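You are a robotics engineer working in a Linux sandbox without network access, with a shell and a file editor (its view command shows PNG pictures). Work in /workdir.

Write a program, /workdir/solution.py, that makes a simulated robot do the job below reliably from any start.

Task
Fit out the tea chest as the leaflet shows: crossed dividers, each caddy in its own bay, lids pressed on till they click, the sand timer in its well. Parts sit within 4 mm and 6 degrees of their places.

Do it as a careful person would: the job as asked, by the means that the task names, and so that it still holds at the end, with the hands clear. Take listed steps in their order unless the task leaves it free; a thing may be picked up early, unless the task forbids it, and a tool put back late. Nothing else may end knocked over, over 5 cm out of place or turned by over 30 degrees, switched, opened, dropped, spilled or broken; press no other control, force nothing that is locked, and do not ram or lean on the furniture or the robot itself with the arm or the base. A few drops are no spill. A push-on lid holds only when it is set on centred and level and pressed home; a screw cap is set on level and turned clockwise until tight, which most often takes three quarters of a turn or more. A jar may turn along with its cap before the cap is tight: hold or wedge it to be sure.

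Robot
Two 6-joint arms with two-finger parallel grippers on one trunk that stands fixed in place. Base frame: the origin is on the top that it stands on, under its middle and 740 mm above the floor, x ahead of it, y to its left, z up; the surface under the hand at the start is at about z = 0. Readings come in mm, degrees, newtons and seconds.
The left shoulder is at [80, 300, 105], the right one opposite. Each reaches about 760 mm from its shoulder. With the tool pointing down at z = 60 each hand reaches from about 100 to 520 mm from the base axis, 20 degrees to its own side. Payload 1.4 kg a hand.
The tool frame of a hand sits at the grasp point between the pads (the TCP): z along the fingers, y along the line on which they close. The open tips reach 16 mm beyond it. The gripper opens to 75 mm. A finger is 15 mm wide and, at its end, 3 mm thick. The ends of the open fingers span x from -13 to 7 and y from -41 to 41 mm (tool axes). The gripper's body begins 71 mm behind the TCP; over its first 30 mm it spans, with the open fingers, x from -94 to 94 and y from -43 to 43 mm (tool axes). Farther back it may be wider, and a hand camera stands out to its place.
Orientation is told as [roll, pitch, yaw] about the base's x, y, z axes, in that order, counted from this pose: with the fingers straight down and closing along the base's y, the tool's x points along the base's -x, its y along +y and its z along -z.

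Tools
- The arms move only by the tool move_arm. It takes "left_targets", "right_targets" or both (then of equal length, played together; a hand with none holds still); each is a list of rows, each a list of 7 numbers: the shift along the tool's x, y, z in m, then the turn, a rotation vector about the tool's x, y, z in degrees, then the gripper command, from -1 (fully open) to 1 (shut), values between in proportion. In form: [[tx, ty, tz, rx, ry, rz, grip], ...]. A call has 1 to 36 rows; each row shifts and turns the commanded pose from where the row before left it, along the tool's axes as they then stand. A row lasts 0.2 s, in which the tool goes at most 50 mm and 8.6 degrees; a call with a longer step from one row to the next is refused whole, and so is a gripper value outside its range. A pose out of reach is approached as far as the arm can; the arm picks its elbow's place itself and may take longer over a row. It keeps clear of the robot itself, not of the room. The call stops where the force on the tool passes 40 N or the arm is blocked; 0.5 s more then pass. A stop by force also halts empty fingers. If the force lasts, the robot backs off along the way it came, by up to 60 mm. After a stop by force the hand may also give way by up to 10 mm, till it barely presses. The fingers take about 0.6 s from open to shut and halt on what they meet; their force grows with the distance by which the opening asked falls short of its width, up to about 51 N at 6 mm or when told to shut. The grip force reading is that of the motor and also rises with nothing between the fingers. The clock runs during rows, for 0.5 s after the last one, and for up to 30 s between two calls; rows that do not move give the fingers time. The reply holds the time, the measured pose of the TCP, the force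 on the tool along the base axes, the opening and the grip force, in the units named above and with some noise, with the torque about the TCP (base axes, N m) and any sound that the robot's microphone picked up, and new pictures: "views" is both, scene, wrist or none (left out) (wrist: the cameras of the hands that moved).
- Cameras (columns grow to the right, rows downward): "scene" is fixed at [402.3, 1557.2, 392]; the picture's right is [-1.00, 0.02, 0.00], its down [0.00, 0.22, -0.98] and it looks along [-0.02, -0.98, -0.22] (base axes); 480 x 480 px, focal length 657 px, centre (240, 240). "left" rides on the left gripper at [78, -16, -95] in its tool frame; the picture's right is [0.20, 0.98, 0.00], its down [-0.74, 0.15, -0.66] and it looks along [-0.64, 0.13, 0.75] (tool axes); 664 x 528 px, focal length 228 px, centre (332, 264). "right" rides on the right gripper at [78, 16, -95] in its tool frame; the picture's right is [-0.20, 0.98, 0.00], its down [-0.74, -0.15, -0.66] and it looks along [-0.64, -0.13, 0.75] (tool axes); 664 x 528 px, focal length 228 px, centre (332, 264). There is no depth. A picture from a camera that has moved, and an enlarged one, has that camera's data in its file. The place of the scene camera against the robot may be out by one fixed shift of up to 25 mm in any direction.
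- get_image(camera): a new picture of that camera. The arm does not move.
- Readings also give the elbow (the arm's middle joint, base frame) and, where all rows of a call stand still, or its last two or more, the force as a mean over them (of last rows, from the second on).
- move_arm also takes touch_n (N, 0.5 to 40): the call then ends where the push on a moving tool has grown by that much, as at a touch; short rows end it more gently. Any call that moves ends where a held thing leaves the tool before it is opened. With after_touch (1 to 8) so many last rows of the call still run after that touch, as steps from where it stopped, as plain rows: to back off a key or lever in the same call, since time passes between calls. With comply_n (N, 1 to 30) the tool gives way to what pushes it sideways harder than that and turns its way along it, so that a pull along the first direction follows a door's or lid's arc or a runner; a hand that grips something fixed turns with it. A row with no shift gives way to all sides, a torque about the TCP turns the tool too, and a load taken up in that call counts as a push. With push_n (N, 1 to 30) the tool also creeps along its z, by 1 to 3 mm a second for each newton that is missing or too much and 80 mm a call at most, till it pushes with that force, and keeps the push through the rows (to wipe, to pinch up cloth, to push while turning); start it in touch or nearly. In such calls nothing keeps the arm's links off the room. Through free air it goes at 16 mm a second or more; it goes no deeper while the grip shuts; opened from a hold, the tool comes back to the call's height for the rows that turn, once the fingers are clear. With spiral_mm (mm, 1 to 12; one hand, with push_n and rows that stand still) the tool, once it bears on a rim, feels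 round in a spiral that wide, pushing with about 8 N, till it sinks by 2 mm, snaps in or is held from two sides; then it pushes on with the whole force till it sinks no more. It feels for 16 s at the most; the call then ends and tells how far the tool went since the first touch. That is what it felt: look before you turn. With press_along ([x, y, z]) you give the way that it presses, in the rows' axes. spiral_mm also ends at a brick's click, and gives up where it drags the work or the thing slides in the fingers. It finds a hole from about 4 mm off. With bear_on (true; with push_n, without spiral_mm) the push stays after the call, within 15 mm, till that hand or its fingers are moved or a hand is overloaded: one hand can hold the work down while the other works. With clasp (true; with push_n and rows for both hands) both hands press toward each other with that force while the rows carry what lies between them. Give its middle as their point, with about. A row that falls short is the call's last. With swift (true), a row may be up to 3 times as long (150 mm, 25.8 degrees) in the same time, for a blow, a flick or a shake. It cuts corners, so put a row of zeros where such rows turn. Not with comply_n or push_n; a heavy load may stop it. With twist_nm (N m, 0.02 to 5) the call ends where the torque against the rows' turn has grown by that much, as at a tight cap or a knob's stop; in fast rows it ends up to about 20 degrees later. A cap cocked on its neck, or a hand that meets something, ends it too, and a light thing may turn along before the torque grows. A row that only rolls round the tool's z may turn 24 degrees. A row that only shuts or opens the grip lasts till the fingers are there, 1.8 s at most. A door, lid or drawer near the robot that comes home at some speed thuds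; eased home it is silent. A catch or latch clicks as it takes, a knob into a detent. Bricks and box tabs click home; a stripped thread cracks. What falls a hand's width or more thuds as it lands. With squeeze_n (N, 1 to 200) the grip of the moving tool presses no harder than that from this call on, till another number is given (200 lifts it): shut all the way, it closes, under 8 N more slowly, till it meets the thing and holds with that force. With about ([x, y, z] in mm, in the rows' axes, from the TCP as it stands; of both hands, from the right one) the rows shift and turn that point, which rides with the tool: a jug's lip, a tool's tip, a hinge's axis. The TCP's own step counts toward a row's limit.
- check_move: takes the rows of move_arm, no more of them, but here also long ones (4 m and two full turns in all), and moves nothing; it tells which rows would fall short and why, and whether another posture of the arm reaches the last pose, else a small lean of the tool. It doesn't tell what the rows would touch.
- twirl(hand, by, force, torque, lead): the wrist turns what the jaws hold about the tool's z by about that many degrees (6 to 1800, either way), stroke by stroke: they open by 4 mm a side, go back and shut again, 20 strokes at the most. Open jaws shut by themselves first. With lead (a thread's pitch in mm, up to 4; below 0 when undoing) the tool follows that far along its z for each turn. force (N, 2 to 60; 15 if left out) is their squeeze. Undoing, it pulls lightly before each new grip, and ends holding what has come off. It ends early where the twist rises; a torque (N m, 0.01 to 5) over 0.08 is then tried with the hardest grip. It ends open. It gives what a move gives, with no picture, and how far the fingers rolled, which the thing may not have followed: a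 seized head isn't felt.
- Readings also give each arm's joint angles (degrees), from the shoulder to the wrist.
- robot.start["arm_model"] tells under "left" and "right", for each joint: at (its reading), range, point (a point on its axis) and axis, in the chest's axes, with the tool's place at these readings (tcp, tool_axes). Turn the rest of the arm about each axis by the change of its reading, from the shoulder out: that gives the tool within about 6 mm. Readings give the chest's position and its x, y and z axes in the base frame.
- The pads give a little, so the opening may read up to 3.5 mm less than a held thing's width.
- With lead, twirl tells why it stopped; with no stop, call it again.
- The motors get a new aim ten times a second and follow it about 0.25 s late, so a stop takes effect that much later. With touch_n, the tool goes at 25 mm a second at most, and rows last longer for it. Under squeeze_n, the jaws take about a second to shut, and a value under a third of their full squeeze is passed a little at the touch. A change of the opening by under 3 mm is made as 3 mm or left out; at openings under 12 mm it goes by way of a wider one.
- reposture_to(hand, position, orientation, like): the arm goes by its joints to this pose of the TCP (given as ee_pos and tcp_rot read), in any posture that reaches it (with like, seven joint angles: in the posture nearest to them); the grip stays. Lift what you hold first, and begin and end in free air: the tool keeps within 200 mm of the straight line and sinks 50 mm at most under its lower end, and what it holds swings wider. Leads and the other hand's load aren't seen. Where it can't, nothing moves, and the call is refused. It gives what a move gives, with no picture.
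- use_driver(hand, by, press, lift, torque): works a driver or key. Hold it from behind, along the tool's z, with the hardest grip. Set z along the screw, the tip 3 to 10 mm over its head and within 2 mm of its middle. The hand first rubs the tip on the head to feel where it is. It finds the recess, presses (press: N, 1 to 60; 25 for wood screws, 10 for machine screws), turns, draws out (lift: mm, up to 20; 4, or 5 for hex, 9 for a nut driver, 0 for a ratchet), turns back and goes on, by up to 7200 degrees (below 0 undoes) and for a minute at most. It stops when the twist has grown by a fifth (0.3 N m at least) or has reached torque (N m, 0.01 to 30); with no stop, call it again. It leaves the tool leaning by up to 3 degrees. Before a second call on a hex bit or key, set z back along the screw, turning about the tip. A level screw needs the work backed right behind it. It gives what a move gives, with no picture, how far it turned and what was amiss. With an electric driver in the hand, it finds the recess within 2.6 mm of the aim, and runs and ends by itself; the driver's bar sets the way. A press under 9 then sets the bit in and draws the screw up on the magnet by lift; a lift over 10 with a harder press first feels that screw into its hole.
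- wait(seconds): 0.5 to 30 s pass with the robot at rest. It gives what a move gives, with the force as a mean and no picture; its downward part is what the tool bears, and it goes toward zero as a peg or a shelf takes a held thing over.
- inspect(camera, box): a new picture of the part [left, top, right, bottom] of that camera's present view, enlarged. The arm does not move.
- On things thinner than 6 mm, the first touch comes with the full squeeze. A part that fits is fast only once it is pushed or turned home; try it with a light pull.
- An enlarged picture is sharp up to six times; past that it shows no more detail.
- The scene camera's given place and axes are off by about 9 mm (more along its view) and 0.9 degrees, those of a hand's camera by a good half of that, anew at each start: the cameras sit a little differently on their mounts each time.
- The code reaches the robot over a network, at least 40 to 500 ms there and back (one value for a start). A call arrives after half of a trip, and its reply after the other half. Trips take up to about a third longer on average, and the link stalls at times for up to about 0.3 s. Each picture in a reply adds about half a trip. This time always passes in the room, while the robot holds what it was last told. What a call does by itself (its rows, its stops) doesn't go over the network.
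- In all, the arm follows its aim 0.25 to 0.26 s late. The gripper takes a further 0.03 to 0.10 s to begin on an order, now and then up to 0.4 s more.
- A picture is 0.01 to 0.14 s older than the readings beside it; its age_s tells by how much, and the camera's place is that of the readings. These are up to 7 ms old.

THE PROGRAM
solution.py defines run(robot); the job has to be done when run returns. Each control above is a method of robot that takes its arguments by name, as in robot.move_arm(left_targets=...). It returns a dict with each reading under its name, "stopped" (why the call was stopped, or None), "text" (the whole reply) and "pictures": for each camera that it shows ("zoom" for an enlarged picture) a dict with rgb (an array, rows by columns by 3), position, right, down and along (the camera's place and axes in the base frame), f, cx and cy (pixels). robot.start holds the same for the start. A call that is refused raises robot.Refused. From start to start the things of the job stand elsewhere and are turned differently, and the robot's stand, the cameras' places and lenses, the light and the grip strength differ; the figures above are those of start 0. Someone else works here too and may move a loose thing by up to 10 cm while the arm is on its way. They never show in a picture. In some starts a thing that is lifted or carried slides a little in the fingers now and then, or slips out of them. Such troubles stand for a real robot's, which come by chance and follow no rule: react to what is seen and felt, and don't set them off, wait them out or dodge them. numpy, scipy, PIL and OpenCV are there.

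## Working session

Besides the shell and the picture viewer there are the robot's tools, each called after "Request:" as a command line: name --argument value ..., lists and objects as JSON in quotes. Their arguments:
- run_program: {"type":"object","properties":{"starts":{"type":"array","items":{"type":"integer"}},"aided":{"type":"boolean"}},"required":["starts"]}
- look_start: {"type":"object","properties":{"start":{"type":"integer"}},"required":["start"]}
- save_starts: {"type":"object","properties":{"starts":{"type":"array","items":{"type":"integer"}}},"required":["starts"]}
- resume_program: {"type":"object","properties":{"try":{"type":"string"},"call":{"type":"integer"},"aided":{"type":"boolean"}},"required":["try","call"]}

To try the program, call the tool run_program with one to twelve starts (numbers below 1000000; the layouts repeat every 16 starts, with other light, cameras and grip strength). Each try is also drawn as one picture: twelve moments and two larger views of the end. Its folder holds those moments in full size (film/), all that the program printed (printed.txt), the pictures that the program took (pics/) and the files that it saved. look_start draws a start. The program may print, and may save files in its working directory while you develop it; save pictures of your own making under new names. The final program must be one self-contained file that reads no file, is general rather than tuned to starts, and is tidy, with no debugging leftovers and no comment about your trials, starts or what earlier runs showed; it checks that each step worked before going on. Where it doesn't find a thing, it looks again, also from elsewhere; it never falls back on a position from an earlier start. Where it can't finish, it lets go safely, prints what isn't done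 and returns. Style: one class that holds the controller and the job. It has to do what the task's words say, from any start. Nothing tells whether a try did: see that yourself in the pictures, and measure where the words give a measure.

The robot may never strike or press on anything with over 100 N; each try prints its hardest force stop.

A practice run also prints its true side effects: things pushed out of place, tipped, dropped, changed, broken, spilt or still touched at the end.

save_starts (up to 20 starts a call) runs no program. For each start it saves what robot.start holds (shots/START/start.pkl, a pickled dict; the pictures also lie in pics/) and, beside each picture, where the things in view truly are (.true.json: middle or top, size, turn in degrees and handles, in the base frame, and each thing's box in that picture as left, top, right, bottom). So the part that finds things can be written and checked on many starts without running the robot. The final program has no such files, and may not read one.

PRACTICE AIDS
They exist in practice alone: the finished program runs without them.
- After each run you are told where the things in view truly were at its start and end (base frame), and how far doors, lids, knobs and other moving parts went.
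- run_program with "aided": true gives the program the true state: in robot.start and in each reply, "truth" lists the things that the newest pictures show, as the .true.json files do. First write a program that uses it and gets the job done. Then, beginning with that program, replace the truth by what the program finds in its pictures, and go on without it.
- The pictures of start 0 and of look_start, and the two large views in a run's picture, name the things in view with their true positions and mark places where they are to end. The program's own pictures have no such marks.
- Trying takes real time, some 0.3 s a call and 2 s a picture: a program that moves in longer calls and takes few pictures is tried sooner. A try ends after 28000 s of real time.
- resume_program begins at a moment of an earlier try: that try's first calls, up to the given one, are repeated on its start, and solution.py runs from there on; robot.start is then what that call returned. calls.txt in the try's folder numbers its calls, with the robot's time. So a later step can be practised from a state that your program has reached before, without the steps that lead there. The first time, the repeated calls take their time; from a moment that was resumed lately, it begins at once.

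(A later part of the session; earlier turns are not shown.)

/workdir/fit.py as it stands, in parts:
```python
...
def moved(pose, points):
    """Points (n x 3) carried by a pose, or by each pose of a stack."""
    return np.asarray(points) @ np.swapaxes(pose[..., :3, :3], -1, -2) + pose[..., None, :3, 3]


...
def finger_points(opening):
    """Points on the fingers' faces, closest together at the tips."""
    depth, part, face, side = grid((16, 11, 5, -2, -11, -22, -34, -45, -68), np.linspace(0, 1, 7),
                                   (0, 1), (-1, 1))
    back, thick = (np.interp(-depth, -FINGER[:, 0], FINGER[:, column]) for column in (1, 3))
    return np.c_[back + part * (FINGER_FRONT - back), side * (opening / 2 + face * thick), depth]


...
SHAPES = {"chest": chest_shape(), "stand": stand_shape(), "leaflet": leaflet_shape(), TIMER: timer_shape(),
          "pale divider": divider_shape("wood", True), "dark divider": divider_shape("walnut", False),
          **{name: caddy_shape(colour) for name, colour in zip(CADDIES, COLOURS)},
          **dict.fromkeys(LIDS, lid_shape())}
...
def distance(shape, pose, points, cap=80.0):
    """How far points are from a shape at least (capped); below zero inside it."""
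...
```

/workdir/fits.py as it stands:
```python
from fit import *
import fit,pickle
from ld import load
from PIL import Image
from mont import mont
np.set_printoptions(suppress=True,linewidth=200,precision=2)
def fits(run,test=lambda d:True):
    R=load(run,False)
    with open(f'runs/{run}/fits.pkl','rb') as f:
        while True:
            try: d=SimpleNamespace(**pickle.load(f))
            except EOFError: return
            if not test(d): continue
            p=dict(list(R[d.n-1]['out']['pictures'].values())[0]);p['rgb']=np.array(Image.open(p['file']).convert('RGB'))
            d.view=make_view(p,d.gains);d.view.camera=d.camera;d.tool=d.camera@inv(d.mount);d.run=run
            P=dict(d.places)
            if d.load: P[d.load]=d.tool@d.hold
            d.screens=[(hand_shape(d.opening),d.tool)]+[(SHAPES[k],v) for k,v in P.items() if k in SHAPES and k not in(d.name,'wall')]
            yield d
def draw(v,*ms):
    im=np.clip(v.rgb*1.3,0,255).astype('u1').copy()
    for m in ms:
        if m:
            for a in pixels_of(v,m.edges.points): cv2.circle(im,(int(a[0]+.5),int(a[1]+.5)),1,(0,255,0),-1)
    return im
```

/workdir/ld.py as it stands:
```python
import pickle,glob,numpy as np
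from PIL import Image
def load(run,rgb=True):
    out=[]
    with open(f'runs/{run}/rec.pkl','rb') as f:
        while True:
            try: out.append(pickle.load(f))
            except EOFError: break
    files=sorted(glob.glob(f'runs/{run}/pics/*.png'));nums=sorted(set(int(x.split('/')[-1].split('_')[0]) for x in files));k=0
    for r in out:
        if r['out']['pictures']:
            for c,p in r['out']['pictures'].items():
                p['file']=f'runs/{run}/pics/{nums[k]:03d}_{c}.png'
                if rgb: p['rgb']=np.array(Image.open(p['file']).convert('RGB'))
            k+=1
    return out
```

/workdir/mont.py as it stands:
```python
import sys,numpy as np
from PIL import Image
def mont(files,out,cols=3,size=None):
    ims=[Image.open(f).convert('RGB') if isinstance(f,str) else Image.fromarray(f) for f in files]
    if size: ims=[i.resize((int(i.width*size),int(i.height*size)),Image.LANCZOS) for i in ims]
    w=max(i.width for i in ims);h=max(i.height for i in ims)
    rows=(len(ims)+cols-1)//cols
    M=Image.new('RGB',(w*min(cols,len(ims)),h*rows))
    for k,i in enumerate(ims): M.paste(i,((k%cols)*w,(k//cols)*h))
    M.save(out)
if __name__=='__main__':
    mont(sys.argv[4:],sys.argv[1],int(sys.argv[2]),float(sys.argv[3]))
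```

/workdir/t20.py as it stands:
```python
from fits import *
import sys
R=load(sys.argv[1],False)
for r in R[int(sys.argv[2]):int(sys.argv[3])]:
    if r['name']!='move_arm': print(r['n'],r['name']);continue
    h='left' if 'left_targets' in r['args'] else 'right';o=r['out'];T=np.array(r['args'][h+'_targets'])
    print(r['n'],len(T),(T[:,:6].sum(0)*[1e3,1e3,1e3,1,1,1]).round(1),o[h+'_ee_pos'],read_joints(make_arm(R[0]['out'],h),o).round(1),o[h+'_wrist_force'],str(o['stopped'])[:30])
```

Request:
run_program --starts '[2,7,9,11,12,14,15,8]' --aided true

```text
start 2: the program ran to its end; ended at 806 s after 457 calls; force stops 0; side effects: none; picture: runs/055_start2/film.png
truly, at the start (base frame, mm): tea chest middle [384.0, 153.0, 26.0], turned 18.0 degrees; pale divider middle [510.0, 378.0, 30.0], turned -70.0 degrees; dark divider middle [461.0, 361.0, 30.0], turned -70.0 degrees; tea caddy middle [146.0, 263.0, 37.0], turned 138.0 degrees; tea caddy middle [276.0, -57.0, 37.0], turned 78.0 degrees; tea caddy middle [214.0, 80.0, 37.0], turned 104.0 degrees; tea caddy middle [103.0, -118.0, 37.0], turned -171.0 degrees; sand timer middle [197.0, 196.0, 39.0], turned -73.0 degrees; caddy lid middle [783.0, 395.0, 14.0], turned 69.0 degrees; caddy lid middle [768.0, 506.0, 14.0], turned 175.0 degrees; caddy lid middle [568.0, 237.0, 14.0], turned -130.0 degrees; caddy lid middle [643.0, 538.0, 14.0], turned 165.0 degrees; divider stand middle [485.0, 370.0, 10.0], turned -160.0 degrees; leaflet middle [548.0, -22.0, 133.0], turned -140.0 degrees
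truly, at the end (base frame, mm): tea chest middle [384.0, 153.0, 26.0], turned 18.0 degrees; pale divider middle [362.0, 147.0, 31.0], turned 17.0 degrees; dark divider middle [362.0, 147.0, 31.0], turned 108.0 degrees; tea caddy middle [146.0, 263.0, 37.0], turned 138.0 degrees; tea caddy middle [276.0, -57.0, 37.0], turned 78.0 degrees; tea caddy middle [214.0, 80.0, 37.0], turned 104.0 degrees; tea caddy middle [103.0, -118.0, 37.0], turned -171.0 degrees; sand timer middle [197.0, 196.0, 39.0], turned -73.0 degrees; caddy lid middle [783.0, 395.0, 14.0], turned 69.0 degrees; caddy lid middle [768.0, 506.0, 14.0], turned 175.0 degrees; caddy lid middle [568.0, 237.0, 14.0], turned -130.0 degrees; caddy lid middle [643.0, 538.0, 14.0], turned 165.0 degrees; leaflet middle [548.0, -22.0, 133.0], turned -140.0 degrees; divider stand middle [487.0, 370.0, 10.0], turned -160.0 degrees

start 7: the program ran to its end; ended at 440 s after 273 calls; force stops 1, the hardest at 48 N; side effects: none; picture: runs/055_start7/film.png
truly, at the start (base frame, mm): tea chest middle [435.0, 125.0, 26.0], turned 147.0 degrees; pale divider middle [429.0, 422.0, 30.0], turned -9.0 degrees; dark divider middle [421.0, 371.0, 30.0], turned -9.0 degrees; tea caddy middle [144.0, -54.0, 37.0], turned -109.0 degrees; tea caddy middle [226.0, -18.0, 37.0], turned 139.0 degrees; tea caddy middle [190.0, 140.0, 37.0], turned 74.0 degrees; tea caddy middle [255.0, 64.0, 37.0], turned 117.0 degrees; sand timer middle [304.0, 16.0, 39.0], turned -23.0 degrees; caddy lid middle [788.0, 294.0, 14.0], turned 116.0 degrees; caddy lid middle [762.0, 392.0, 14.0], turned 73.0 degrees; caddy lid middle [515.0, 506.0, 14.0], turned 25.0 degrees; caddy lid middle [646.0, 458.0,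 14.0], turned 45.0 degrees; divider stand middle [425.0, 397.0, 10.0], turned -99.0 degrees; leaflet middle [651.0, -8.0, 133.0], turned -135.0 degrees
truly, at the end (base frame, mm): tea chest middle [435.0, 125.0, 26.0], turned 147.0 degrees; pale divider middle [454.0, 113.0, 31.0], turned -33.0 degrees; dark divider middle [421.0, 371.0, 30.0], turned -8.0 degrees; tea caddy middle [144.0, -54.0, 37.0], turned -109.0 degrees; tea caddy middle [226.0, -18.0, 37.0], turned 139.0 degrees; tea caddy middle [190.0, 140.0, 37.0], turned 74.0 degrees; tea caddy middle [255.0, 64.0, 37.0], turned 117.0 degrees; sand timer middle [304.0, 16.0, 39.0], turned -23.0 degrees; caddy lid middle [788.0, 294.0, 14.0], turned 116.0 degrees; caddy lid middle [762.0, 392.0, 14.0], turned 73.0 degrees; caddy lid middle [515.0, 506.0, 14.0], turned 25.0 degrees; caddy lid middle [646.0, 458.0, 14.0], turned 45.0 degrees; leaflet middle [651.0, -8.0, 133.0], turned -135.0 degrees; divider stand middle [425.0, 397.0, 10.0], turned -99.0 degrees

start 9: the program ran to its end; ended at 807 s after 429 calls; force stops 0; side effects: none; picture: runs/055_start9/film.png
truly, at the start (base frame, mm): tea chest middle [261.0, 338.0, 26.0], turned -60.0 degrees; pale divider middle [454.0, 265.0, 30.0], turned -39.0 degrees; dark divider middle [421.0, 224.0, 30.0], turned -39.0 degrees; tea caddy middle [149.0, 174.0, 37.0], turned -89.0 degrees; tea caddy middle [382.0, 77.0, 37.0], turned -4.0 degrees; tea caddy middle [134.0, 65.0, 37.0], turned 116.0 degrees; sand timer middle [286.0, 101.0, 39.0], turned 20.0 degrees; caddy lid middle [510.0, 371.0, 14.0], turned 31.0 degrees; caddy lid middle [420.0, 440.0, 14.0], turned -81.0 degrees; caddy lid middle [639.0, 591.0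, 14.0], turned -117.0 degrees; caddy lid middle [700.0, 402.0, 14.0], turned 76.0 degrees; divider stand middle [437.0, 244.0, 10.0], turned -129.0 degrees; leaflet middle [507.0, -40.0, 133.0], turned -139.0 degrees
truly, at the end (base frame, mm): tea chest middle [261.0, 338.0, 26.0], turned -60.0 degrees; pale divider middle [250.0, 357.0, 31.0], turned -60.0 degrees; dark divider middle [250.0, 357.0, 31.0], turned -150.0 degrees; tea caddy middle [149.0, 174.0, 37.0], turned -89.0 degrees; tea caddy middle [382.0, 77.0, 37.0], turned -4.0 degrees; tea caddy middle [134.0, 65.0, 37.0], turned 116.0 degrees; tea caddy middle [117.0, -68.0, 37.0], turned 145.0 degrees; sand timer middle [286.0, 101.0, 39.0], turned 20.0 degrees; caddy lid middle [510.0, 371.0, 14.0], turned 31.0 degrees; caddy lid middle [420.0, 440.0, 14.0], turned -81.0 degrees; caddy lid middle [639.0, 591.0, 14.0], turned -117.0 degrees; caddy lid middle [700.0, 402.0, 14.0], turned 76.0 degrees; divider stand middle [441.0, 249.0, 10.0], turned -128.0 degrees; leaflet middle [507.0, -40.0, 133.0], turned -139.0 degrees

start 11: the program ran to its end; ended at 440 s after 245 calls; force stops 0; side effects: none; picture: runs/055_start11/film.png
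truly, at the start (base frame, mm): tea chest middle [378.0, 146.0, 26.0], turned -41.0 degrees; pale divider middle [408.0, 411.0, 30.0], turned -29.0 degrees; dark divider middle [383.0, 365.0, 30.0], turned -29.0 degrees; tea caddy middle [329.0, -18.0, 37.0], turned 42.0 degrees; tea caddy middle [241.0, 55.0, 37.0], turned 33.0 degrees; tea caddy middle [257.0, 303.0, 37.0], turned 86.0 degrees; tea caddy middle [159.0, -7.0, 37.0], turned -75.0 degrees; sand timer middle [119.0, 166.0, 39.0], turned -125.0 degrees; caddy lid middle [778.0, 351.0, 14.0], turned -19.0 degrees; caddy lid middle [567.0, 313.0, 14.0], turned 87.0 degrees; caddy lid middle [592.0, 578.0, 14.0], turned 123.0 degrees; caddy lid middle [672.0, 515.0, 14.0], turned 39.0 degrees; divider stand middle [396.0, 388.0, 10.0], turned -119.0 degrees; leaflet middle [538.0, -46.0, 133.0], turned -135.0 degrees
truly, at the end (base frame, mm): tea chest middle [378.0, 146.0, 26.0], turned -41.0 degrees; pale divider middle [361.0, 161.0, 31.0], turned -41.0 degrees; dark divider middle [400.0, 365.0, 30.0], turned -27.0 degrees; tea caddy middle [329.0, -18.0, 37.0], turned 42.0 degrees; tea caddy middle [241.0, 55.0, 37.0], turned 33.0 degrees; tea caddy middle [257.0, 303.0, 37.0], turned 86.0 degrees; tea caddy middle [159.0, -7.0, 37.0], turned -75.0 degrees; caddy lid middle [778.0, 351.0, 14.0], turned -19.0 degrees; caddy lid middle [567.0, 313.0, 14.0], turned 87.0 degrees; caddy lid middle [592.0, 578.0, 14.0], turned 123.0 degrees; caddy lid middle [672.0, 515.0, 14.0], turned 39.0 degrees; divider stand middle [399.0, 395.0, 10.0], turned -117.0 degrees; leaflet middle [538.0, -46.0, 133.0], turned -135.0 degrees

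start 12: the program ran to its end; ended at 319 s after 193 calls; force stops 0; side effects: none; picture: runs/055_start12/film.png
truly, at the start (base frame, mm): tea chest middle [365.0, -134.0, 26.0], turned 87.0 degrees; pale divider middle [236.0, 44.0, 30.0], turned 41.0 degrees; dark divider middle [270.0, 6.0, 30.0], turned 41.0 degrees; tea caddy middle [514.0, -248.0, 37.0], turned -13.0 degrees; tea caddy middle [586.0, -436.0, 37.0], turned -115.0 degrees; tea caddy middle [342.0, -433.0, 37.0], turned 99.0 degrees; tea caddy middle [629.0, -267.0, 37.0], turned 57.0 degrees; sand timer middle [468.0, -360.0, 39.0], turned -147.0 degrees; caddy lid middle [285.0, 145.0, 14.0], turned 140.0 degrees; caddy lid middle [86.0, 102.0, 14.0], turned -69.0 degrees; caddy lid middle [-14.0, 141.0, 14.0], turned -2.0 degrees; caddy lid middle [32.0, -149.0, 14.0], turned 36.0 degrees; divider stand middle [253.0, 25.0, 10.0], turned -49.0 degrees; leaflet middle [638.0, -36.0, 133.0], turned -47.0 degrees
truly, at the end (base frame, mm): tea chest middle [365.0, -134.0, 26.0], turned 87.0 degrees; pale divider middle [363.0, -157.0, 31.0], turned 87.0 degrees; dark divider middle [363.0, -157.0, 31.0], turned -3.0 degrees; tea caddy middle [514.0, -248.0, 37.0], turned -13.0 degrees; tea caddy middle [586.0, -436.0, 37.0], turned -115.0 degrees; tea caddy middle [342.0, -433.0, 37.0], turned 99.0 degrees; tea caddy middle [629.0, -267.0, 37.0], turned 57.0 degrees; sand timer middle [468.0, -360.0, 39.0], turned -147.0 degrees; caddy lid middle [285.0, 145.0, 14.0], turned 140.0 degrees; caddy lid middle [86.0, 102.0, 14.0], turned -69.0 degrees; caddy lid middle [-14.0, 141.0, 14.0], turned -2.0 degrees; caddy lid middle [32.0, -149.0, 14.0], turned 36.0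 degrees; divider stand middle [252.0, 26.0, 10.0], turned -49.0 degrees; leaflet middle [638.0, -36.0, 133.0], turned -47.0 degrees

start 14: the program ran to its end; ended at 489 s after 300 calls; force stops 0; side effects: none; picture: runs/055_start14/film.png
truly, at the start (base frame, mm): tea chest middle [298.0, 200.0, 26.0], turned -42.0 degrees; pale divider middle [565.0, 281.0, 30.0], turned -53.0 degrees; dark divider middle [523.0, 250.0, 30.0], turned -53.0 degrees; tea caddy middle [162.0, -193.0, 37.0], turned -131.0 degrees; tea caddy middle [97.0, 69.0, 37.0], turned 137.0 degrees; tea caddy middle [363.0, 26.0, 37.0], turned 120.0 degrees; tea caddy middle [166.0, -36.0, 37.0], turned 32.0 degrees; sand timer middle [333.0, -48.0, 39.0], turned -172.0 degrees; caddy lid middle [756.0, 216.0, 14.0], turned 35.0 degrees; caddy lid middle [659.0, 454.0, 14.0], turned 60.0 degrees; caddy lid middle [536.0, 409.0, 14.0], turned -156.0 degrees; caddy lid middle [386.0, 364.0, 14.0], turned -85.0 degrees; divider stand middle [544.0, 265.0, 10.0], turned -143.0 degrees; leaflet middle [601.0, -19.0, 133.0], turned -130.0 degrees
truly, at the end (base frame, mm): tea chest middle [298.0, 200.0, 26.0], turned -42.0 degrees; pale divider middle [281.0, 215.0, 31.0], turned -42.0 degrees; dark divider middle [281.0, 215.0, 31.0], turned 48.0 degrees; tea caddy middle [162.0, -193.0, 37.0], turned -131.0 degrees; tea caddy middle [97.0, 69.0, 37.0], turned 137.0 degrees; tea caddy middle [363.0, 26.0, 37.0], turned 120.0 degrees; tea caddy middle [166.0, -36.0, 37.0], turned 32.0 degrees; sand timer middle [333.0, -48.0, 39.0], turned -172.0 degrees; caddy lid middle [756.0, 216.0, 14.0], turned 35.0 degrees; caddy lid middle [386.0, 364.0, 14.0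], turned -85.0 degrees; divider stand middle [546.0, 266.0, 10.0], turned -142.0 degrees; leaflet middle [601.0, -19.0, 133.0], turned -130.0 degrees

start 15: the program ran to its end; ended at 248 s after 150 calls; force stops 0; side effects: none; picture: runs/055_start15/film.png
truly, at the start (base frame, mm): tea chest middle [373.0, -133.0, 26.0], turned -45.0 degrees; pale divider middle [166.0, -13.0, 30.0], turned 74.0 degrees; dark divider middle [216.0, -27.0, 30.0], turned 74.0 degrees; tea caddy middle [533.0, -222.0, 37.0], turned -176.0 degrees; tea caddy middle [330.0, -275.0, 37.0], turned 5.0 degrees; tea caddy middle [435.0, -304.0, 37.0], turned -117.0 degrees; tea caddy middle [597.0, -350.0, 37.0], turned 97.0 degrees; sand timer middle [722.0, -389.0, 39.0], turned -122.0 degrees; caddy lid middle [186.0, -203.0, 14.0], turned 31.0 degrees; caddy lid middle [245.0, 107.0, 14.0], turned -83.0 degrees; caddy lid middle [337.0, 61.0, 14.0], turned -168.0 degrees; caddy lid middle [11.0, 123.0, 14.0], turned 51.0 degrees; leaflet middle [558.0, 88.0, 133.0], turned -41.0 degrees; divider stand middle [191.0, -20.0, 10.0], turned -16.0 degrees
truly, at the end (base frame, mm): tea chest middle [373.0, -133.0, 26.0], turned -45.0 degrees; pale divider middle [357.0, -117.0, 31.0], turned -45.0 degrees; dark divider middle [216.0, -27.0, 30.0], turned 74.0 degrees; tea caddy middle [533.0, -222.0, 37.0], turned -176.0 degrees; tea caddy middle [330.0, -275.0, 37.0], turned 5.0 degrees; tea caddy middle [435.0, -304.0, 37.0], turned -117.0 degrees; tea caddy middle [597.0, -350.0, 37.0], turned 97.0 degrees; sand timer middle [722.0, -389.0, 39.0], turned -122.0 degrees; caddy lid middle [186.0, -203.0, 14.0], turned 31.0 degrees; caddy lid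 middle [245.0, 107.0, 14.0], turned -83.0 degrees; caddy lid middle [337.0, 61.0, 14.0], turned -168.0 degrees; divider stand middle [191.0, -20.0, 10.0], turned -16.0 degrees; leaflet middle [558.0, 88.0, 133.0], turned -41.0 degrees

start 8: the program ran to its end; ended at 435 s after 257 calls; force stops 0; side effects: none; picture: runs/055_start8/film.png
truly, at the start (base frame, mm): tea chest middle [320.0, 77.0, 26.0], turned 27.0 degrees; pale divider middle [433.0, 306.0, 30.0], turned -54.0 degrees; dark divider middle [391.0, 275.0, 30.0], turned -54.0 degrees; tea caddy middle [93.0, 134.0, 37.0], turned 86.0 degrees; tea caddy middle [140.0, -55.0, 37.0], turned -83.0 degrees; tea caddy middle [204.0, 227.0, 37.0], turned 141.0 degrees; tea caddy middle [137.0, -186.0, 37.0], turned -77.0 degrees; sand timer middle [63.0, -151.0, 39.0], turned 109.0 degrees; caddy lid middle [607.0, 406.0, 14.0], turned 84.0 degrees; caddy lid middle [556.0, 326.0, 14.0], turned 121.0 degrees; caddy lid middle [483.0, 428.0, 14.0], turned -90.0 degrees; caddy lid middle [510.0, 201.0, 14.0], turned 51.0 degrees; divider stand middle [412.0, 290.0, 10.0], turned -144.0 degrees; leaflet middle [516.0, -45.0, 133.0], turned -134.0 degrees
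truly, at the end (base frame, mm): tea chest middle [320.0, 77.0, 26.0], turned 27.0 degrees; pale divider middle [300.0, 67.0, 31.0], turned 27.0 degrees; dark divider middle [299.0, 67.0, 31.0], turned -64.0 degrees; tea caddy middle [93.0, 134.0, 37.0], turned 86.0 degrees; tea caddy middle [140.0, -55.0, 37.0], turned -83.0 degrees; tea caddy middle [204.0, 227.0, 37.0], turned 141.0 degrees; tea caddy middle [137.0, -186.0, 37.0], turned -77.0 degrees; sand timer middle [63.0, -151.0, 39.0], turned 109.0 degrees; caddy lid middle [483.0, 428.0, 14.0], turned -90.0 degrees; caddy lid middle [510.0, 201.0, 14.0], turned 51.0 degrees; leaflet middle [516.0, -45.0, 133.0], turned -134.0 degrees; divider stand middle [411.0, 290.0, 10.0], turned -144.0 degrees
```

```bash
cd /workdir && N=200 ./dl 055 | grep -v "examine\|closed\|lowered\|down\|sits\|chest\|plan" | cut -c1-90| head -150
```

```text
== runs/055_start11
[85] DROP pale [425.41 403.03 136.89]
[86] TROUBLE Missing(the pale is not where it was)
[123] TRUTH [{centre: [395, 392, 23], tilt: 90, yaw: -25.0}]
[124] stand up pale -132.97 89.92 [-60 14 21 87 28 28] 35.70 7.93
[135] TROUBLE Missing(the pale is not where it was)
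[190] TRUTH [{centre: [398, 396, 23], tilt: 90, yaw: -27.0}]
[191] stand up pale -135.10 89.94 [-60 8 18 69 31 23] 39.45 14.30
[205] rest 90 [474.38 483.93] 5.64
[213] TRUTH [{centre: [465, 500, 61], tilt: 90, yaw: 131.0}]
[245] TRUTH [{centre: [361, 161, 31], tilt: 0, yaw: -41.0}]
[246] END 1 439.40
== runs/055_start12
[61] unreachable [103 26 64 65 -21 -3]
[62] unreachable [ 82 7 92 41 11 -34]
[63] unreachable [86 11 85 51 -9 26]
[103] TRUTH [{centre: [363, -157, 31], tilt: 0, yaw: 87.0}]
[122] DROP dark [283.91 20.64 104.35]
[123] TROUBLE Missing(the dark is not where it was)
[143] TRUTH [{centre: [271, 7, 30], tilt: 0, yaw: 41.0}]
[163] TRUTH [{centre: [271, 7, 30], tilt: 0, yaw: 41.0}]
[193] TRUTH [{centre: [363, -157, 31], tilt: 0, yaw: -3.0}]
[194] END 2 318.70
== runs/055_start14
[43] unreachable [-96 -12 107 81 -10 -98]
[102] TRUTH [{centre: [281, 215, 31], tilt: 0, yaw: -42.0}]
[120] DROP dark [518.86 232.08 165.67]
[121] TROUBLE Missing(the dark is not where it was)
[141] TRUTH [{centre: [564, 262, 23], tilt: 90, yaw: -38.0}]
[142] stand up dark 58.84 90.21 [-45 15 21 88 -24 -24] 29.68 30.85
[154] REPLY stopped in row 4 (left hand): the held thing left the tool; the commanded pose
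[154] TROUBLE Missing(the dark is not where it was)
[174] TRUTH [{centre: [567, 262, 23], tilt: 90, yaw: -38.0}]
[175] stand up dark 58.66 90.09 [-45 15 21 88 -24 -24] 30.11 30.85
[189] rest 180 [458.5 120.1] 11.38
[196] TRUTH [{centre: [479, 121, 3], tilt: 90, yaw: -91.0}]
[197] stand up dark 24.11 90.17 [ 58 15 22 -27 -112 112] 27.01 7.60
[213] rest -90 [485.92 180.77] 9.85
[221] TRUTH [{centre: [483, 160, 61], tilt: 90, yaw: -16.0}]
[237] rest 0 [460.01 120.1 ] 6.83
[244] TRUTH [{centre: [460, 121, 22], tilt: 0, yaw: -90.0}]
[300] TRUTH [{centre: [281, 215, 31], tilt: 0, yaw: 48.0}]
[301] END 2 488.50
== runs/055_start15
[98] DROP pale [167.31 4.98 166.55]
[99] TROUBLE Missing(the pale is not where it was)
[119] TRUTH [{centre: [166, -16, 30], tilt: 0, yaw: 74.0}]
[150] TRUTH [{centre: [357, -117, 31], tilt: 0, yaw: -45.0}]
[151] END 1 247.40
== runs/055_start2
[112] TRUTH [{centre: [363, 147, 31], tilt: 0, yaw: 18.0}]
[130] DROP dark [468.21 344.04 134.63]
[131] TROUBLE Missing(the dark is not where it was)
[203] TRUTH [{centre: [444, 323, 14], tilt: 121, yaw: -60.0}]
[204] stand up dark -154.89 120.78 [ -15 7 17 -0 106 -146] 12.78 42.92
[214] TROUBLE Setback(the fingers do not get round the dark)
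[215] stand up dark -155.12 120.25 [ -19 8 17 -18 100 -138] 19.01 42.18
[226] TROUBLE Setback(the fingers do not get round the dark)
[227] stand up dark -155.02 120.83 [ 52 7 17 -0 106 -146] 12.83 43.11
[238] TROUBLE Setback(the fingers do not get round the dark)
[239] stand up dark -155.21 119.31 [ 52 7 17 -0 106 -146] 11.31 42.77
[250] TROUBLE Setback(the fingers do not get round the dark)
[251] stand up dark -155 120.08 [48 8 17 71 16 11] 21.45 44.15
[267] rest 180 [377.59 309.94] 6.49
[274] TRUTH [{centre: [361, 320, 3], tilt: 90, yaw: -120.0}]
[275] stand up dark 148.39 108.94 [-46 8 18 71 23 17] 27.46 22.26
[286] TROUBLE Setback(the fingers do not get round the dark)
[287] stand up dark 148.64 90.09 [-56 15 21 89 14 14] 18.45 21.17
[302] rest 90 [360.02 298.6 ] 3.88
[309] TRUTH [{centre: [422, 272, 3], tilt: 90, yaw: -174.0}]
[315] TROUBLE Missing(the dark is not where it was)
[333] TRUTH [{centre: [422, 272, 3], tilt: 90, yaw: -174.0}]
[334] stand up dark -82.63 89.42 [ -56 15 22 -16 119 -119] 15.01 36.10
[348] rest 90 [264.76 264.93] 9.51
[356] TRUTH [{centre: [281, 275, 61], tilt: 90, yaw: -45.0}]
[357] stand up dark 55.02 91.23 [-48 14 21 87 28 28] 55.45 5.93
[372] rest 90 [360.05 298.6 ] 4.91
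[379] TRUTH [{centre: [362, 320, 61], tilt: 90, yaw: 0.0}]
[395] rest 0 [360 320.14] 3.48
[402] TRUTH [{centre: [362, 320, 22], tilt: 0, yaw: -180.0}]
[457] TRUTH [{centre: [362, 147, 31], tilt: 0, yaw: 108.0}]
[458] END 2 805.20
== runs/055_start7
[85] DROP pale [450.65 421.48 122.07]
[86] TROUBLE Missing(the pale is not where it was)
[123] TRUTH [{centre: [426, 400, 23], tilt: 90, yaw: -5.0}]
[124] stand up pale -113.20 89.66 [ 48 8 17 -18 100 -138] 23.90 41.81
[134] TROUBLE Setback(the fingers do not get round the pale)
[135] stand up pale -113.27 90.33 [ 45 8 18 -34 93 -128] 34.44 43.98
[146] TROUBLE Setback(the fingers do not get round the pale)
[147] stand up pale -113.36 90.50 [ 48 8 17 -18 100 -138] 22.86 41.94
[162] rest 180 [337.74 290.19] 9.74
[169] TRUTH [{centre: [320, 281, 3], tilt: 90, yaw: -61.0}]
[170] stand up pale -148.02 108.53 [-60 14 21 87 28 28] 39.98 9.85
[181] TROUBLE Setback(the fingers do not get round the pale)
[182] roll pale [-18.67 -10.66 0 ] 0.10 180.00
[193] REPLY stopped in row 4 (left hand): the force on the tool passed its limit at 48 N (
[195] touched [-6.99 22.74 -0.22 -3.96 -0.73 -1.03]
[199] TROUBLE Missing(the pale is not where it was)
[218] TRUTH [{centre: [294, 268, 3], tilt: 90, yaw: -61.0}]
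[219] stand up pale -145.68 90.17 [-60 14 21 87 28 28] 36 5.80
[233] rest 90 [290.79 361.35] 6.22
[241] TRUTH [{centre: [284, 379, 61], tilt: 90, yaw: -150.0}]
[273] TRUTH [{centre: [454, 113, 31], tilt: 0, yaw: -33.0}]
[274] END 1 440.10
== runs/055_start8
[99] TRUTH [{centre: [300, 67, 31], tilt: 0, yaw: 27.0}]
[117] DROP dark [402.51 260.09 151.41]
[118] TROUBLE Missing(the dark is not where it was)
[138] TRUTH [{centre: [376, 232, 8], tilt: 103, yaw: -54.0}]
[139] stand up dark -134.67 102.94 [ 33 15 22 -30 110 -110] 32.25 41.32
[149] TROUBLE Setback(the fingers do not get round the dark)
[150] stand up dark -134.61 103.04 [ 33 15 22 -30 110 -110] 32.44 41.88
[161] TROUBLE Setback(the fingers do not get round the dark)
[162] roll dark [-12.56 17.45 0 ] 0.05 180.00
[173] touched [-0.05 2.24 -1.86 -0.12 -0.07 0.02]
[177] stand up dark -138.85 102.97 [-58 15 21 88 21 21] 29.81 10.66
[192] rest 90 [290.8 341.55] 7.03
[200] TRUTH [{centre: [284, 362, 61], tilt: 90, yaw: 30.0}]
[217] rest 0 [280.09 360.24] 5.56
[225] TRUTH [{centre: [282, 360, 22], tilt: 0, yaw: 15.0}]
[257] TRUTH [{centre: [299, 67, 31], tilt: 0, yaw: -64.0}]
[258] END 2 434.00
== runs/055_start9
[100] TRUTH [{centre: [250, 357, 31], tilt: 0, yaw: -60.0}]
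[118] DROP dark [435.78 213.4 103.58]
[119] TROUBLE Missing(the dark is not where it was)
[139] TRUTH [{centre: [403, 200, 13], tilt: 119, yaw: -38.0}]
[140] stand up dark -115.18 119.53 [-15 -7 17 -72 0 0] 11.53 40.68
[151] TROUBLE Missing(the dark is not where it was)
[171] TRUTH [{centre: [399, 198, 22], tilt: 180, yaw: -39.0}]
[172] roll dark [-13.66 -16.6 0 ] 0.07 180.00
[182] touched [-0.26 0.08 4.81 -0.01 -0.09 -0.02]
[187] roll dark [-16.18 14.16 0 ] 0.08 180.00
[191] TROUBLE Missing(the dark is not where it was)
[243] TRUTH [{centre: [382, 178, 3], tilt: 90, yaw: -39.0}]
[244] stand up dark 74.48 90.05 [ 11 -15 22 16 119 119] 14.98 34.18
[258] rest 180 [335.3 -15.1] 15.81
[265] TRUTH [{centre: [321, -1, 3], tilt: 90, yaw: 45.0}]
[266] stand up dark -176.09 90.08 [-46 -15 22 -88 21 -21] 26.98 13.61
[281] rest 90 [315.42 35.18] 6.30
[289] TRUTH [{centre: [322, 7, 3], tilt: 90, yaw: 131.0}]
[294] TROUBLE Missing(the dark is not where it was)
[329] TRUTH [{centre: [322, 7, 3], tilt: 90, yaw: 131.0}]
[330] stand up dark -94.44 90.02 [ -52 14 22 0 127 -127] 0.06 36.57
[344] rest 0 [261.48 10.85] 6.57
[351] TRUTH [{centre: [281, -1, 3], tilt: 90, yaw: -120.0}]
[352] stand up dark 24.98 89.73 [-44 15 21 89 14 14] 17.93 27.72
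[367] rest 90 [179.3 -25.34] 8.83
[374] TRUTH [{centre: [203, -21, 61], tilt: 90, yaw: -75.0}]
```

```bash
cd /workdir && python t20.py 055_start7 189 197; echo; python t20.py 055_start7 130 134;python t20.py 055_start7 178 181; echo; python t20.py 055_start2 210 214; python t20.py 055_start2 235 238;echo; python t20.py 055_start8 146 149; grep "^\[\(17[3-9]\|18.\|19[0-2]\) " runs/055_start7/log.txt | grep "fit pale"; python mont.py v/a.png 3 0.62 runs/055_start7/o0133.jpg runs/055_start2/o0213.jpg runs/055_start2/o0237.jpg runs/055_start8/o0148.jpg runs/055_start7/o0180.jpg runs/055_start7/o019[01].jpg
```

```text
189 3 [-5.7  1.  26.  -5.1 -7.2 -0.6] [324.5, 286.8, 20.8] [ -4.8   9.7 118.   49.1   4.    3.6] [-0.5, -1.5, 13.3] None
190 inspect
191 inspect
192 4 [ -9.6  -1.5  14.8  -5.7 -11.   -0.6] [322.3, 287.2, 19.6] [ -7.9   4.  124.7  42.3   9.6   6.1] [-1.4, -2.0, 17.7] stopped in row 4 (left hand): 
193 21 [-5.9 -5.2 31.5 -1.1 -3.8 -0.4] [322.7, 287.0, 20.9] [ -7.9   3.8 124.6  42.4   9.6   6. ] [-0.5, -0.9, 4.4] stopped in row 3 (left hand): 
194 6 [ 0.  0. -0.  0. -0. -0.] [322.8, 287.1, 21.2] [ -7.9   3.8 124.5  42.5   9.7   6.1] [-1.2, -0.1, 1.6] None
195 20 [ 43.4 -23.6 -12.5  -0.3   0.    0.1] [282.8, 264.1, 20.9] [-15.2  -4.4 132.7  42.7  11.5  12.5] [2.6, 0.1, 2.6] None
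196 5 [ -6.3   4.2 -24.7   0.1  -0.2   0. ] [281.2, 264.9, 43.8] [-15.   -5.8 128.4  49.4  11.4  12.7] [-0.2, 0.5, -1.4] None

130 inspect
131 6 [-1.2 -0.8 24.4 -0.4  0.2  0.2] [471.9, 403.6, 46.0] [ 20.8  41.9  66.3  68.2 -22.8 -22.3] [-1.9, -1.4, -0.4] stopped in row 4 (left hand): 
132 inspect
133 5 [-0.1 -1.2 17.7  0.2  0.   0.1] [472.9, 403.4, 45.4] [ 20.6  42.1  66.2  68.1 -22.6 -22.2] [-2.8, -0.8, -0.4] stopped in row 3 (left hand): 
178 6 [-2.2 -0.1 24.7 -0.4 -0.4 -0.2] [290.4, 329.9, 23.9] [ 43.5   0.5 145.3  37.1 -38.8  72.3] [0.8, -0.2, 1.1] stopped in row 6 (left hand): 
179 inspect
180 3 [-0.  -1.6  6.3  0.2 -0.5  0.4] [290.6, 329.9, 23.7] [ 43.4   0.6 145.2  37.1 -38.7  72.5] [0.6, -0.8, 1.1] stopped in row 2 (left hand): 

210 inspect
211 7 [-1.7  2.4 24.9 -0.3 -0.1  0.6] [434.8, 337.7, 25.9] [ -3.1  25.3  97.5  51.    7.5 -56.4] [-1.2, -2.8, 3.5] stopped in row 7 (left hand): 
212 inspect
213 3 [ 0.2  0.5  8.4  0.2 -0.4 -0.1] [434.9, 337.8, 25.6] [ -3.2  25.1  97.9  50.5   7.6 -56.4] [-2.5, 0.3, 1.7] stopped in row 3 (left hand): 
235 7 [-2.3  1.2 25.   0.2 -0.3  0.8] [465.3, 282.6, 36.0] [-10.7  33.1  83.4  58.6   8.6 -49. ] [0.1, 0.0, 2.3] stopped in row 5 (left hand): 
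236 inspect
237 5 [-3.3  1.1 17.5  0.8 -0.5  0. ] [467.5, 283.8, 36.4] [-10.4  33.4  82.7  58.9   8.5 -49.1] [-2.3, 0.1, -0.4] stopped in row 4 (left hand): 

146 7 [ 1.2  0.7 24.7 -0.8  0.4 -0.5] [383.4, 205.7, 34.4] [-16.6  -1.8 131.5  18.4  -8.5 -37.2] [1.7, -0.2, -0.4] stopped in row 5 (left hand): 
147 inspect
148 4 [-3.6  0.7 13.9 -0.3 -0.9 -0.1] [381.6, 206.2, 32.9] [-16.7  -2.  132.   18.2  -8.3 -37.2] [1.0, -0.7, 0.0] stopped in row 3 (left hand): 
[173 60s]  fit pale divider q0.87 c0.92 sh0.98 [-2.9 -6.9  0.7 -6.6 -0.3  0.1]
[176 60s]  fit pale divider q0.85 c0.73 sh1.00 [ 1.   0.6  0.3 -0.2 -0.2  0. ]
[178 61s]  fit pale divider q0.86 c0.75 sh0.98 [-0.1  0.2 -0.3 -0.4 -0.  -0.2]
[180 61s]  fit pale divider q0.85 c0.89 sh0.98 [-0.6  0.4 -1.2 -0.1  0.2 -0.3]
[185 63s]  fit pale divider q0.74 c0.69 sh1.00 [ 1.8  1.2  0.9  2.2 -0.   0.7]
[186 63s]  fit pale divider q0.82 c0.76 sh1.00 [  3.3 -11.8   0.4   2.5  -0.1   0.9]
[189 63s]  fit pale divider q0.78 c0.68 sh0.98 [ 2.  -8.5 -5.2  7.9  0.2 -0.7]
[191 64s]  fit pale divider q0.65 c0.35 sh0.97 [ 0.6  1.4 -1.3  1.2  0.1 -0.1]
[192 64s]  fit pale divider q0.76 c0.34 sh0.96 [ 1.3 -3.6 -3.  10.   0.  -0.1]
```

View /workdir/v/a.png

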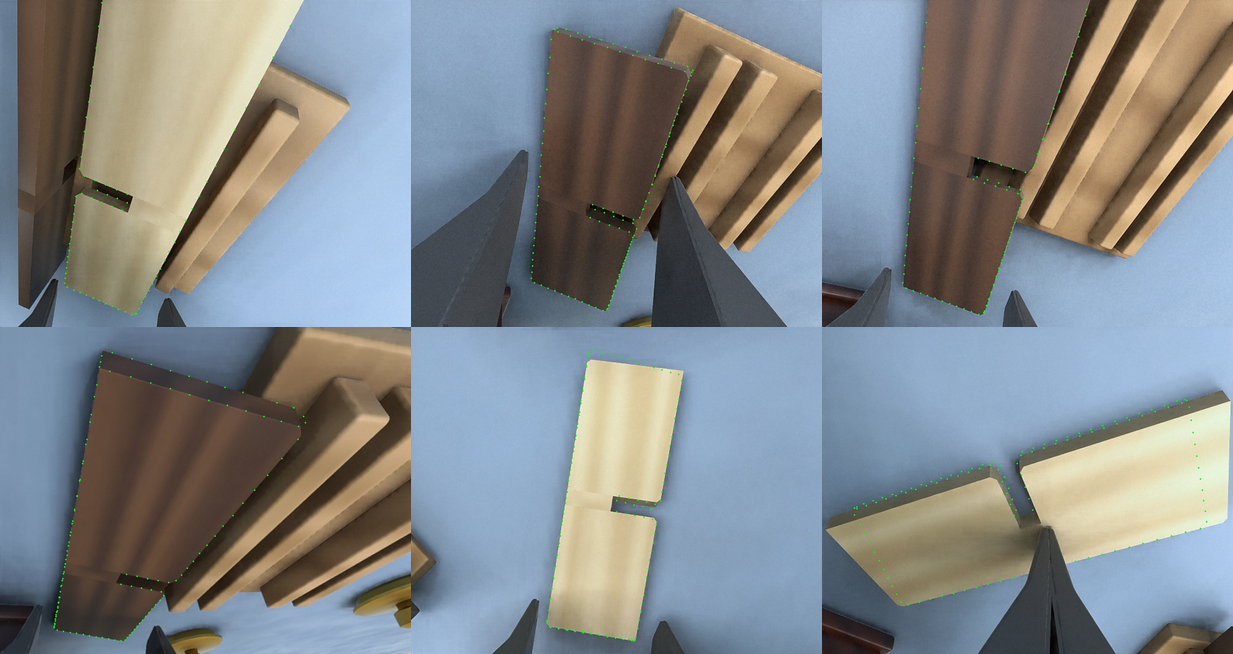

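```bash
cd /workdir && cat > t22.py <<'E'
from fits import *
import sys,glob,re
def fitsof(d):
    f=open(d+'/fits.pkl','rb');L=[]
    try:
        while 1: L.append(pickle.load(f))
    except EOFError: return L
for d in sorted(sum([glob.glob(f'runs/{p}*') for p in sys.argv[1:]],[])):
    N=[int(l[1:].split()[0]) for l in open(d+'/log.txt') if 'do not get round' in l and 'TROUBLE' in l]
    if not N: continue
    L=fitsof(d)
    for n in N:
        F=[f for f in L if f['n']<n][-1];T=F['camera']@inv(F['mount']);P=finger_points(F['opening']);W=moved(T,P);pl=dict(F['places']);pl[F['name']]=F['out']
        G={k:distance(SHAPES[k],p,W) for k,p in pl.items() if k in SHAPES};G['table']=W[:,2]
        print(d[5:],n,F['name'],F['opening'],*[f'| {k} {G[k].min():.1f} {P[G[k].argmin()].round()}' for k in sorted(G,key=lambda k:G[k].min())[:3]])
E
python t22.py 045 052 055
```

```text
045_start5 30 pale divider 56.1 | dark divider 5.0 [-28.  36. -11.] | chest 11.0 [  7. -40. -22.] | stand 11.2 [-5. 31. 16.]
045_start5 42 pale divider 56.1 | dark divider 3.4 [-40.  40. -22.] | chest 9.1 [  7. -40. -22.] | pale divider 9.1 [ -5. -28.  16.]
052_start12 30 dark divider 54.1 | stand 0.7 [-3. 27. 16.] | dark divider 5.8 [ 7. 27. 16.] | table 6.3 [ -5. -30.  16.]
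055_start2 214 dark divider 54.1 | stand 1.9 [-5. 27. 16.] | dark divider 5.4 [ -5. -27.  16.] | table 7.7 [ -5. -30.  16.]
055_start2 226 dark divider 54.0 | stand 2.0 [ 7. 27. 16.] | dark divider 5.5 [ 7. 27. 16.] | table 7.9 [  7. -30.  16.]
055_start2 238 dark divider 53.8 | chest 3.5 [-20. -33.  -2.] | dark divider 8.7 [-5. 27. 16.] | table 16.7 [ -5. -30.  16.]
055_start2 250 dark divider 53.8 | chest 3.3 [-20. -33.  -2.] | dark divider 9.6 [-5. 27. 16.] | table 16.8 [ -5. -30.  16.]
055_start2 286 dark divider 53.6 | table 1.4 [ -5. -30.  16.] | dark divider 4.8 [-5. 27. 16.] | stand 6.2 [-40. -39. -22.]
055_start7 134 pale divider 53.7 | stand 2.7 [ 7. 30. 16.] | dark divider 6.8 [  7. -30.  16.] | pale divider 9.6 [ 7. 27. 16.]
055_start7 146 pale divider 53.7 | stand 2.4 [ 7. 30. 16.] | dark divider 4.9 [  7. -30.  16.] | pale divider 7.2 [ 7. 27. 16.]
055_start7 181 pale divider 55.4 | table 2.7 [-5. 30. 16.] | pale divider 4.4 [ -5. -28.  16.] | dark divider 38.7 [ -1. -30.  16.]
055_start8 149 dark divider 54.5 | chest 2.3 [-20. -33.  -2.] | dark divider 4.5 [ 7. 27. 16.] | table 9.2 [  7. -30.  16.]
055_start8 161 dark divider 54.1 | chest 2.5 [-20. -33.  -2.] | dark divider 4.6 [ 7. 27. 16.] | table 9.4 [  7. -30.  16.]
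```

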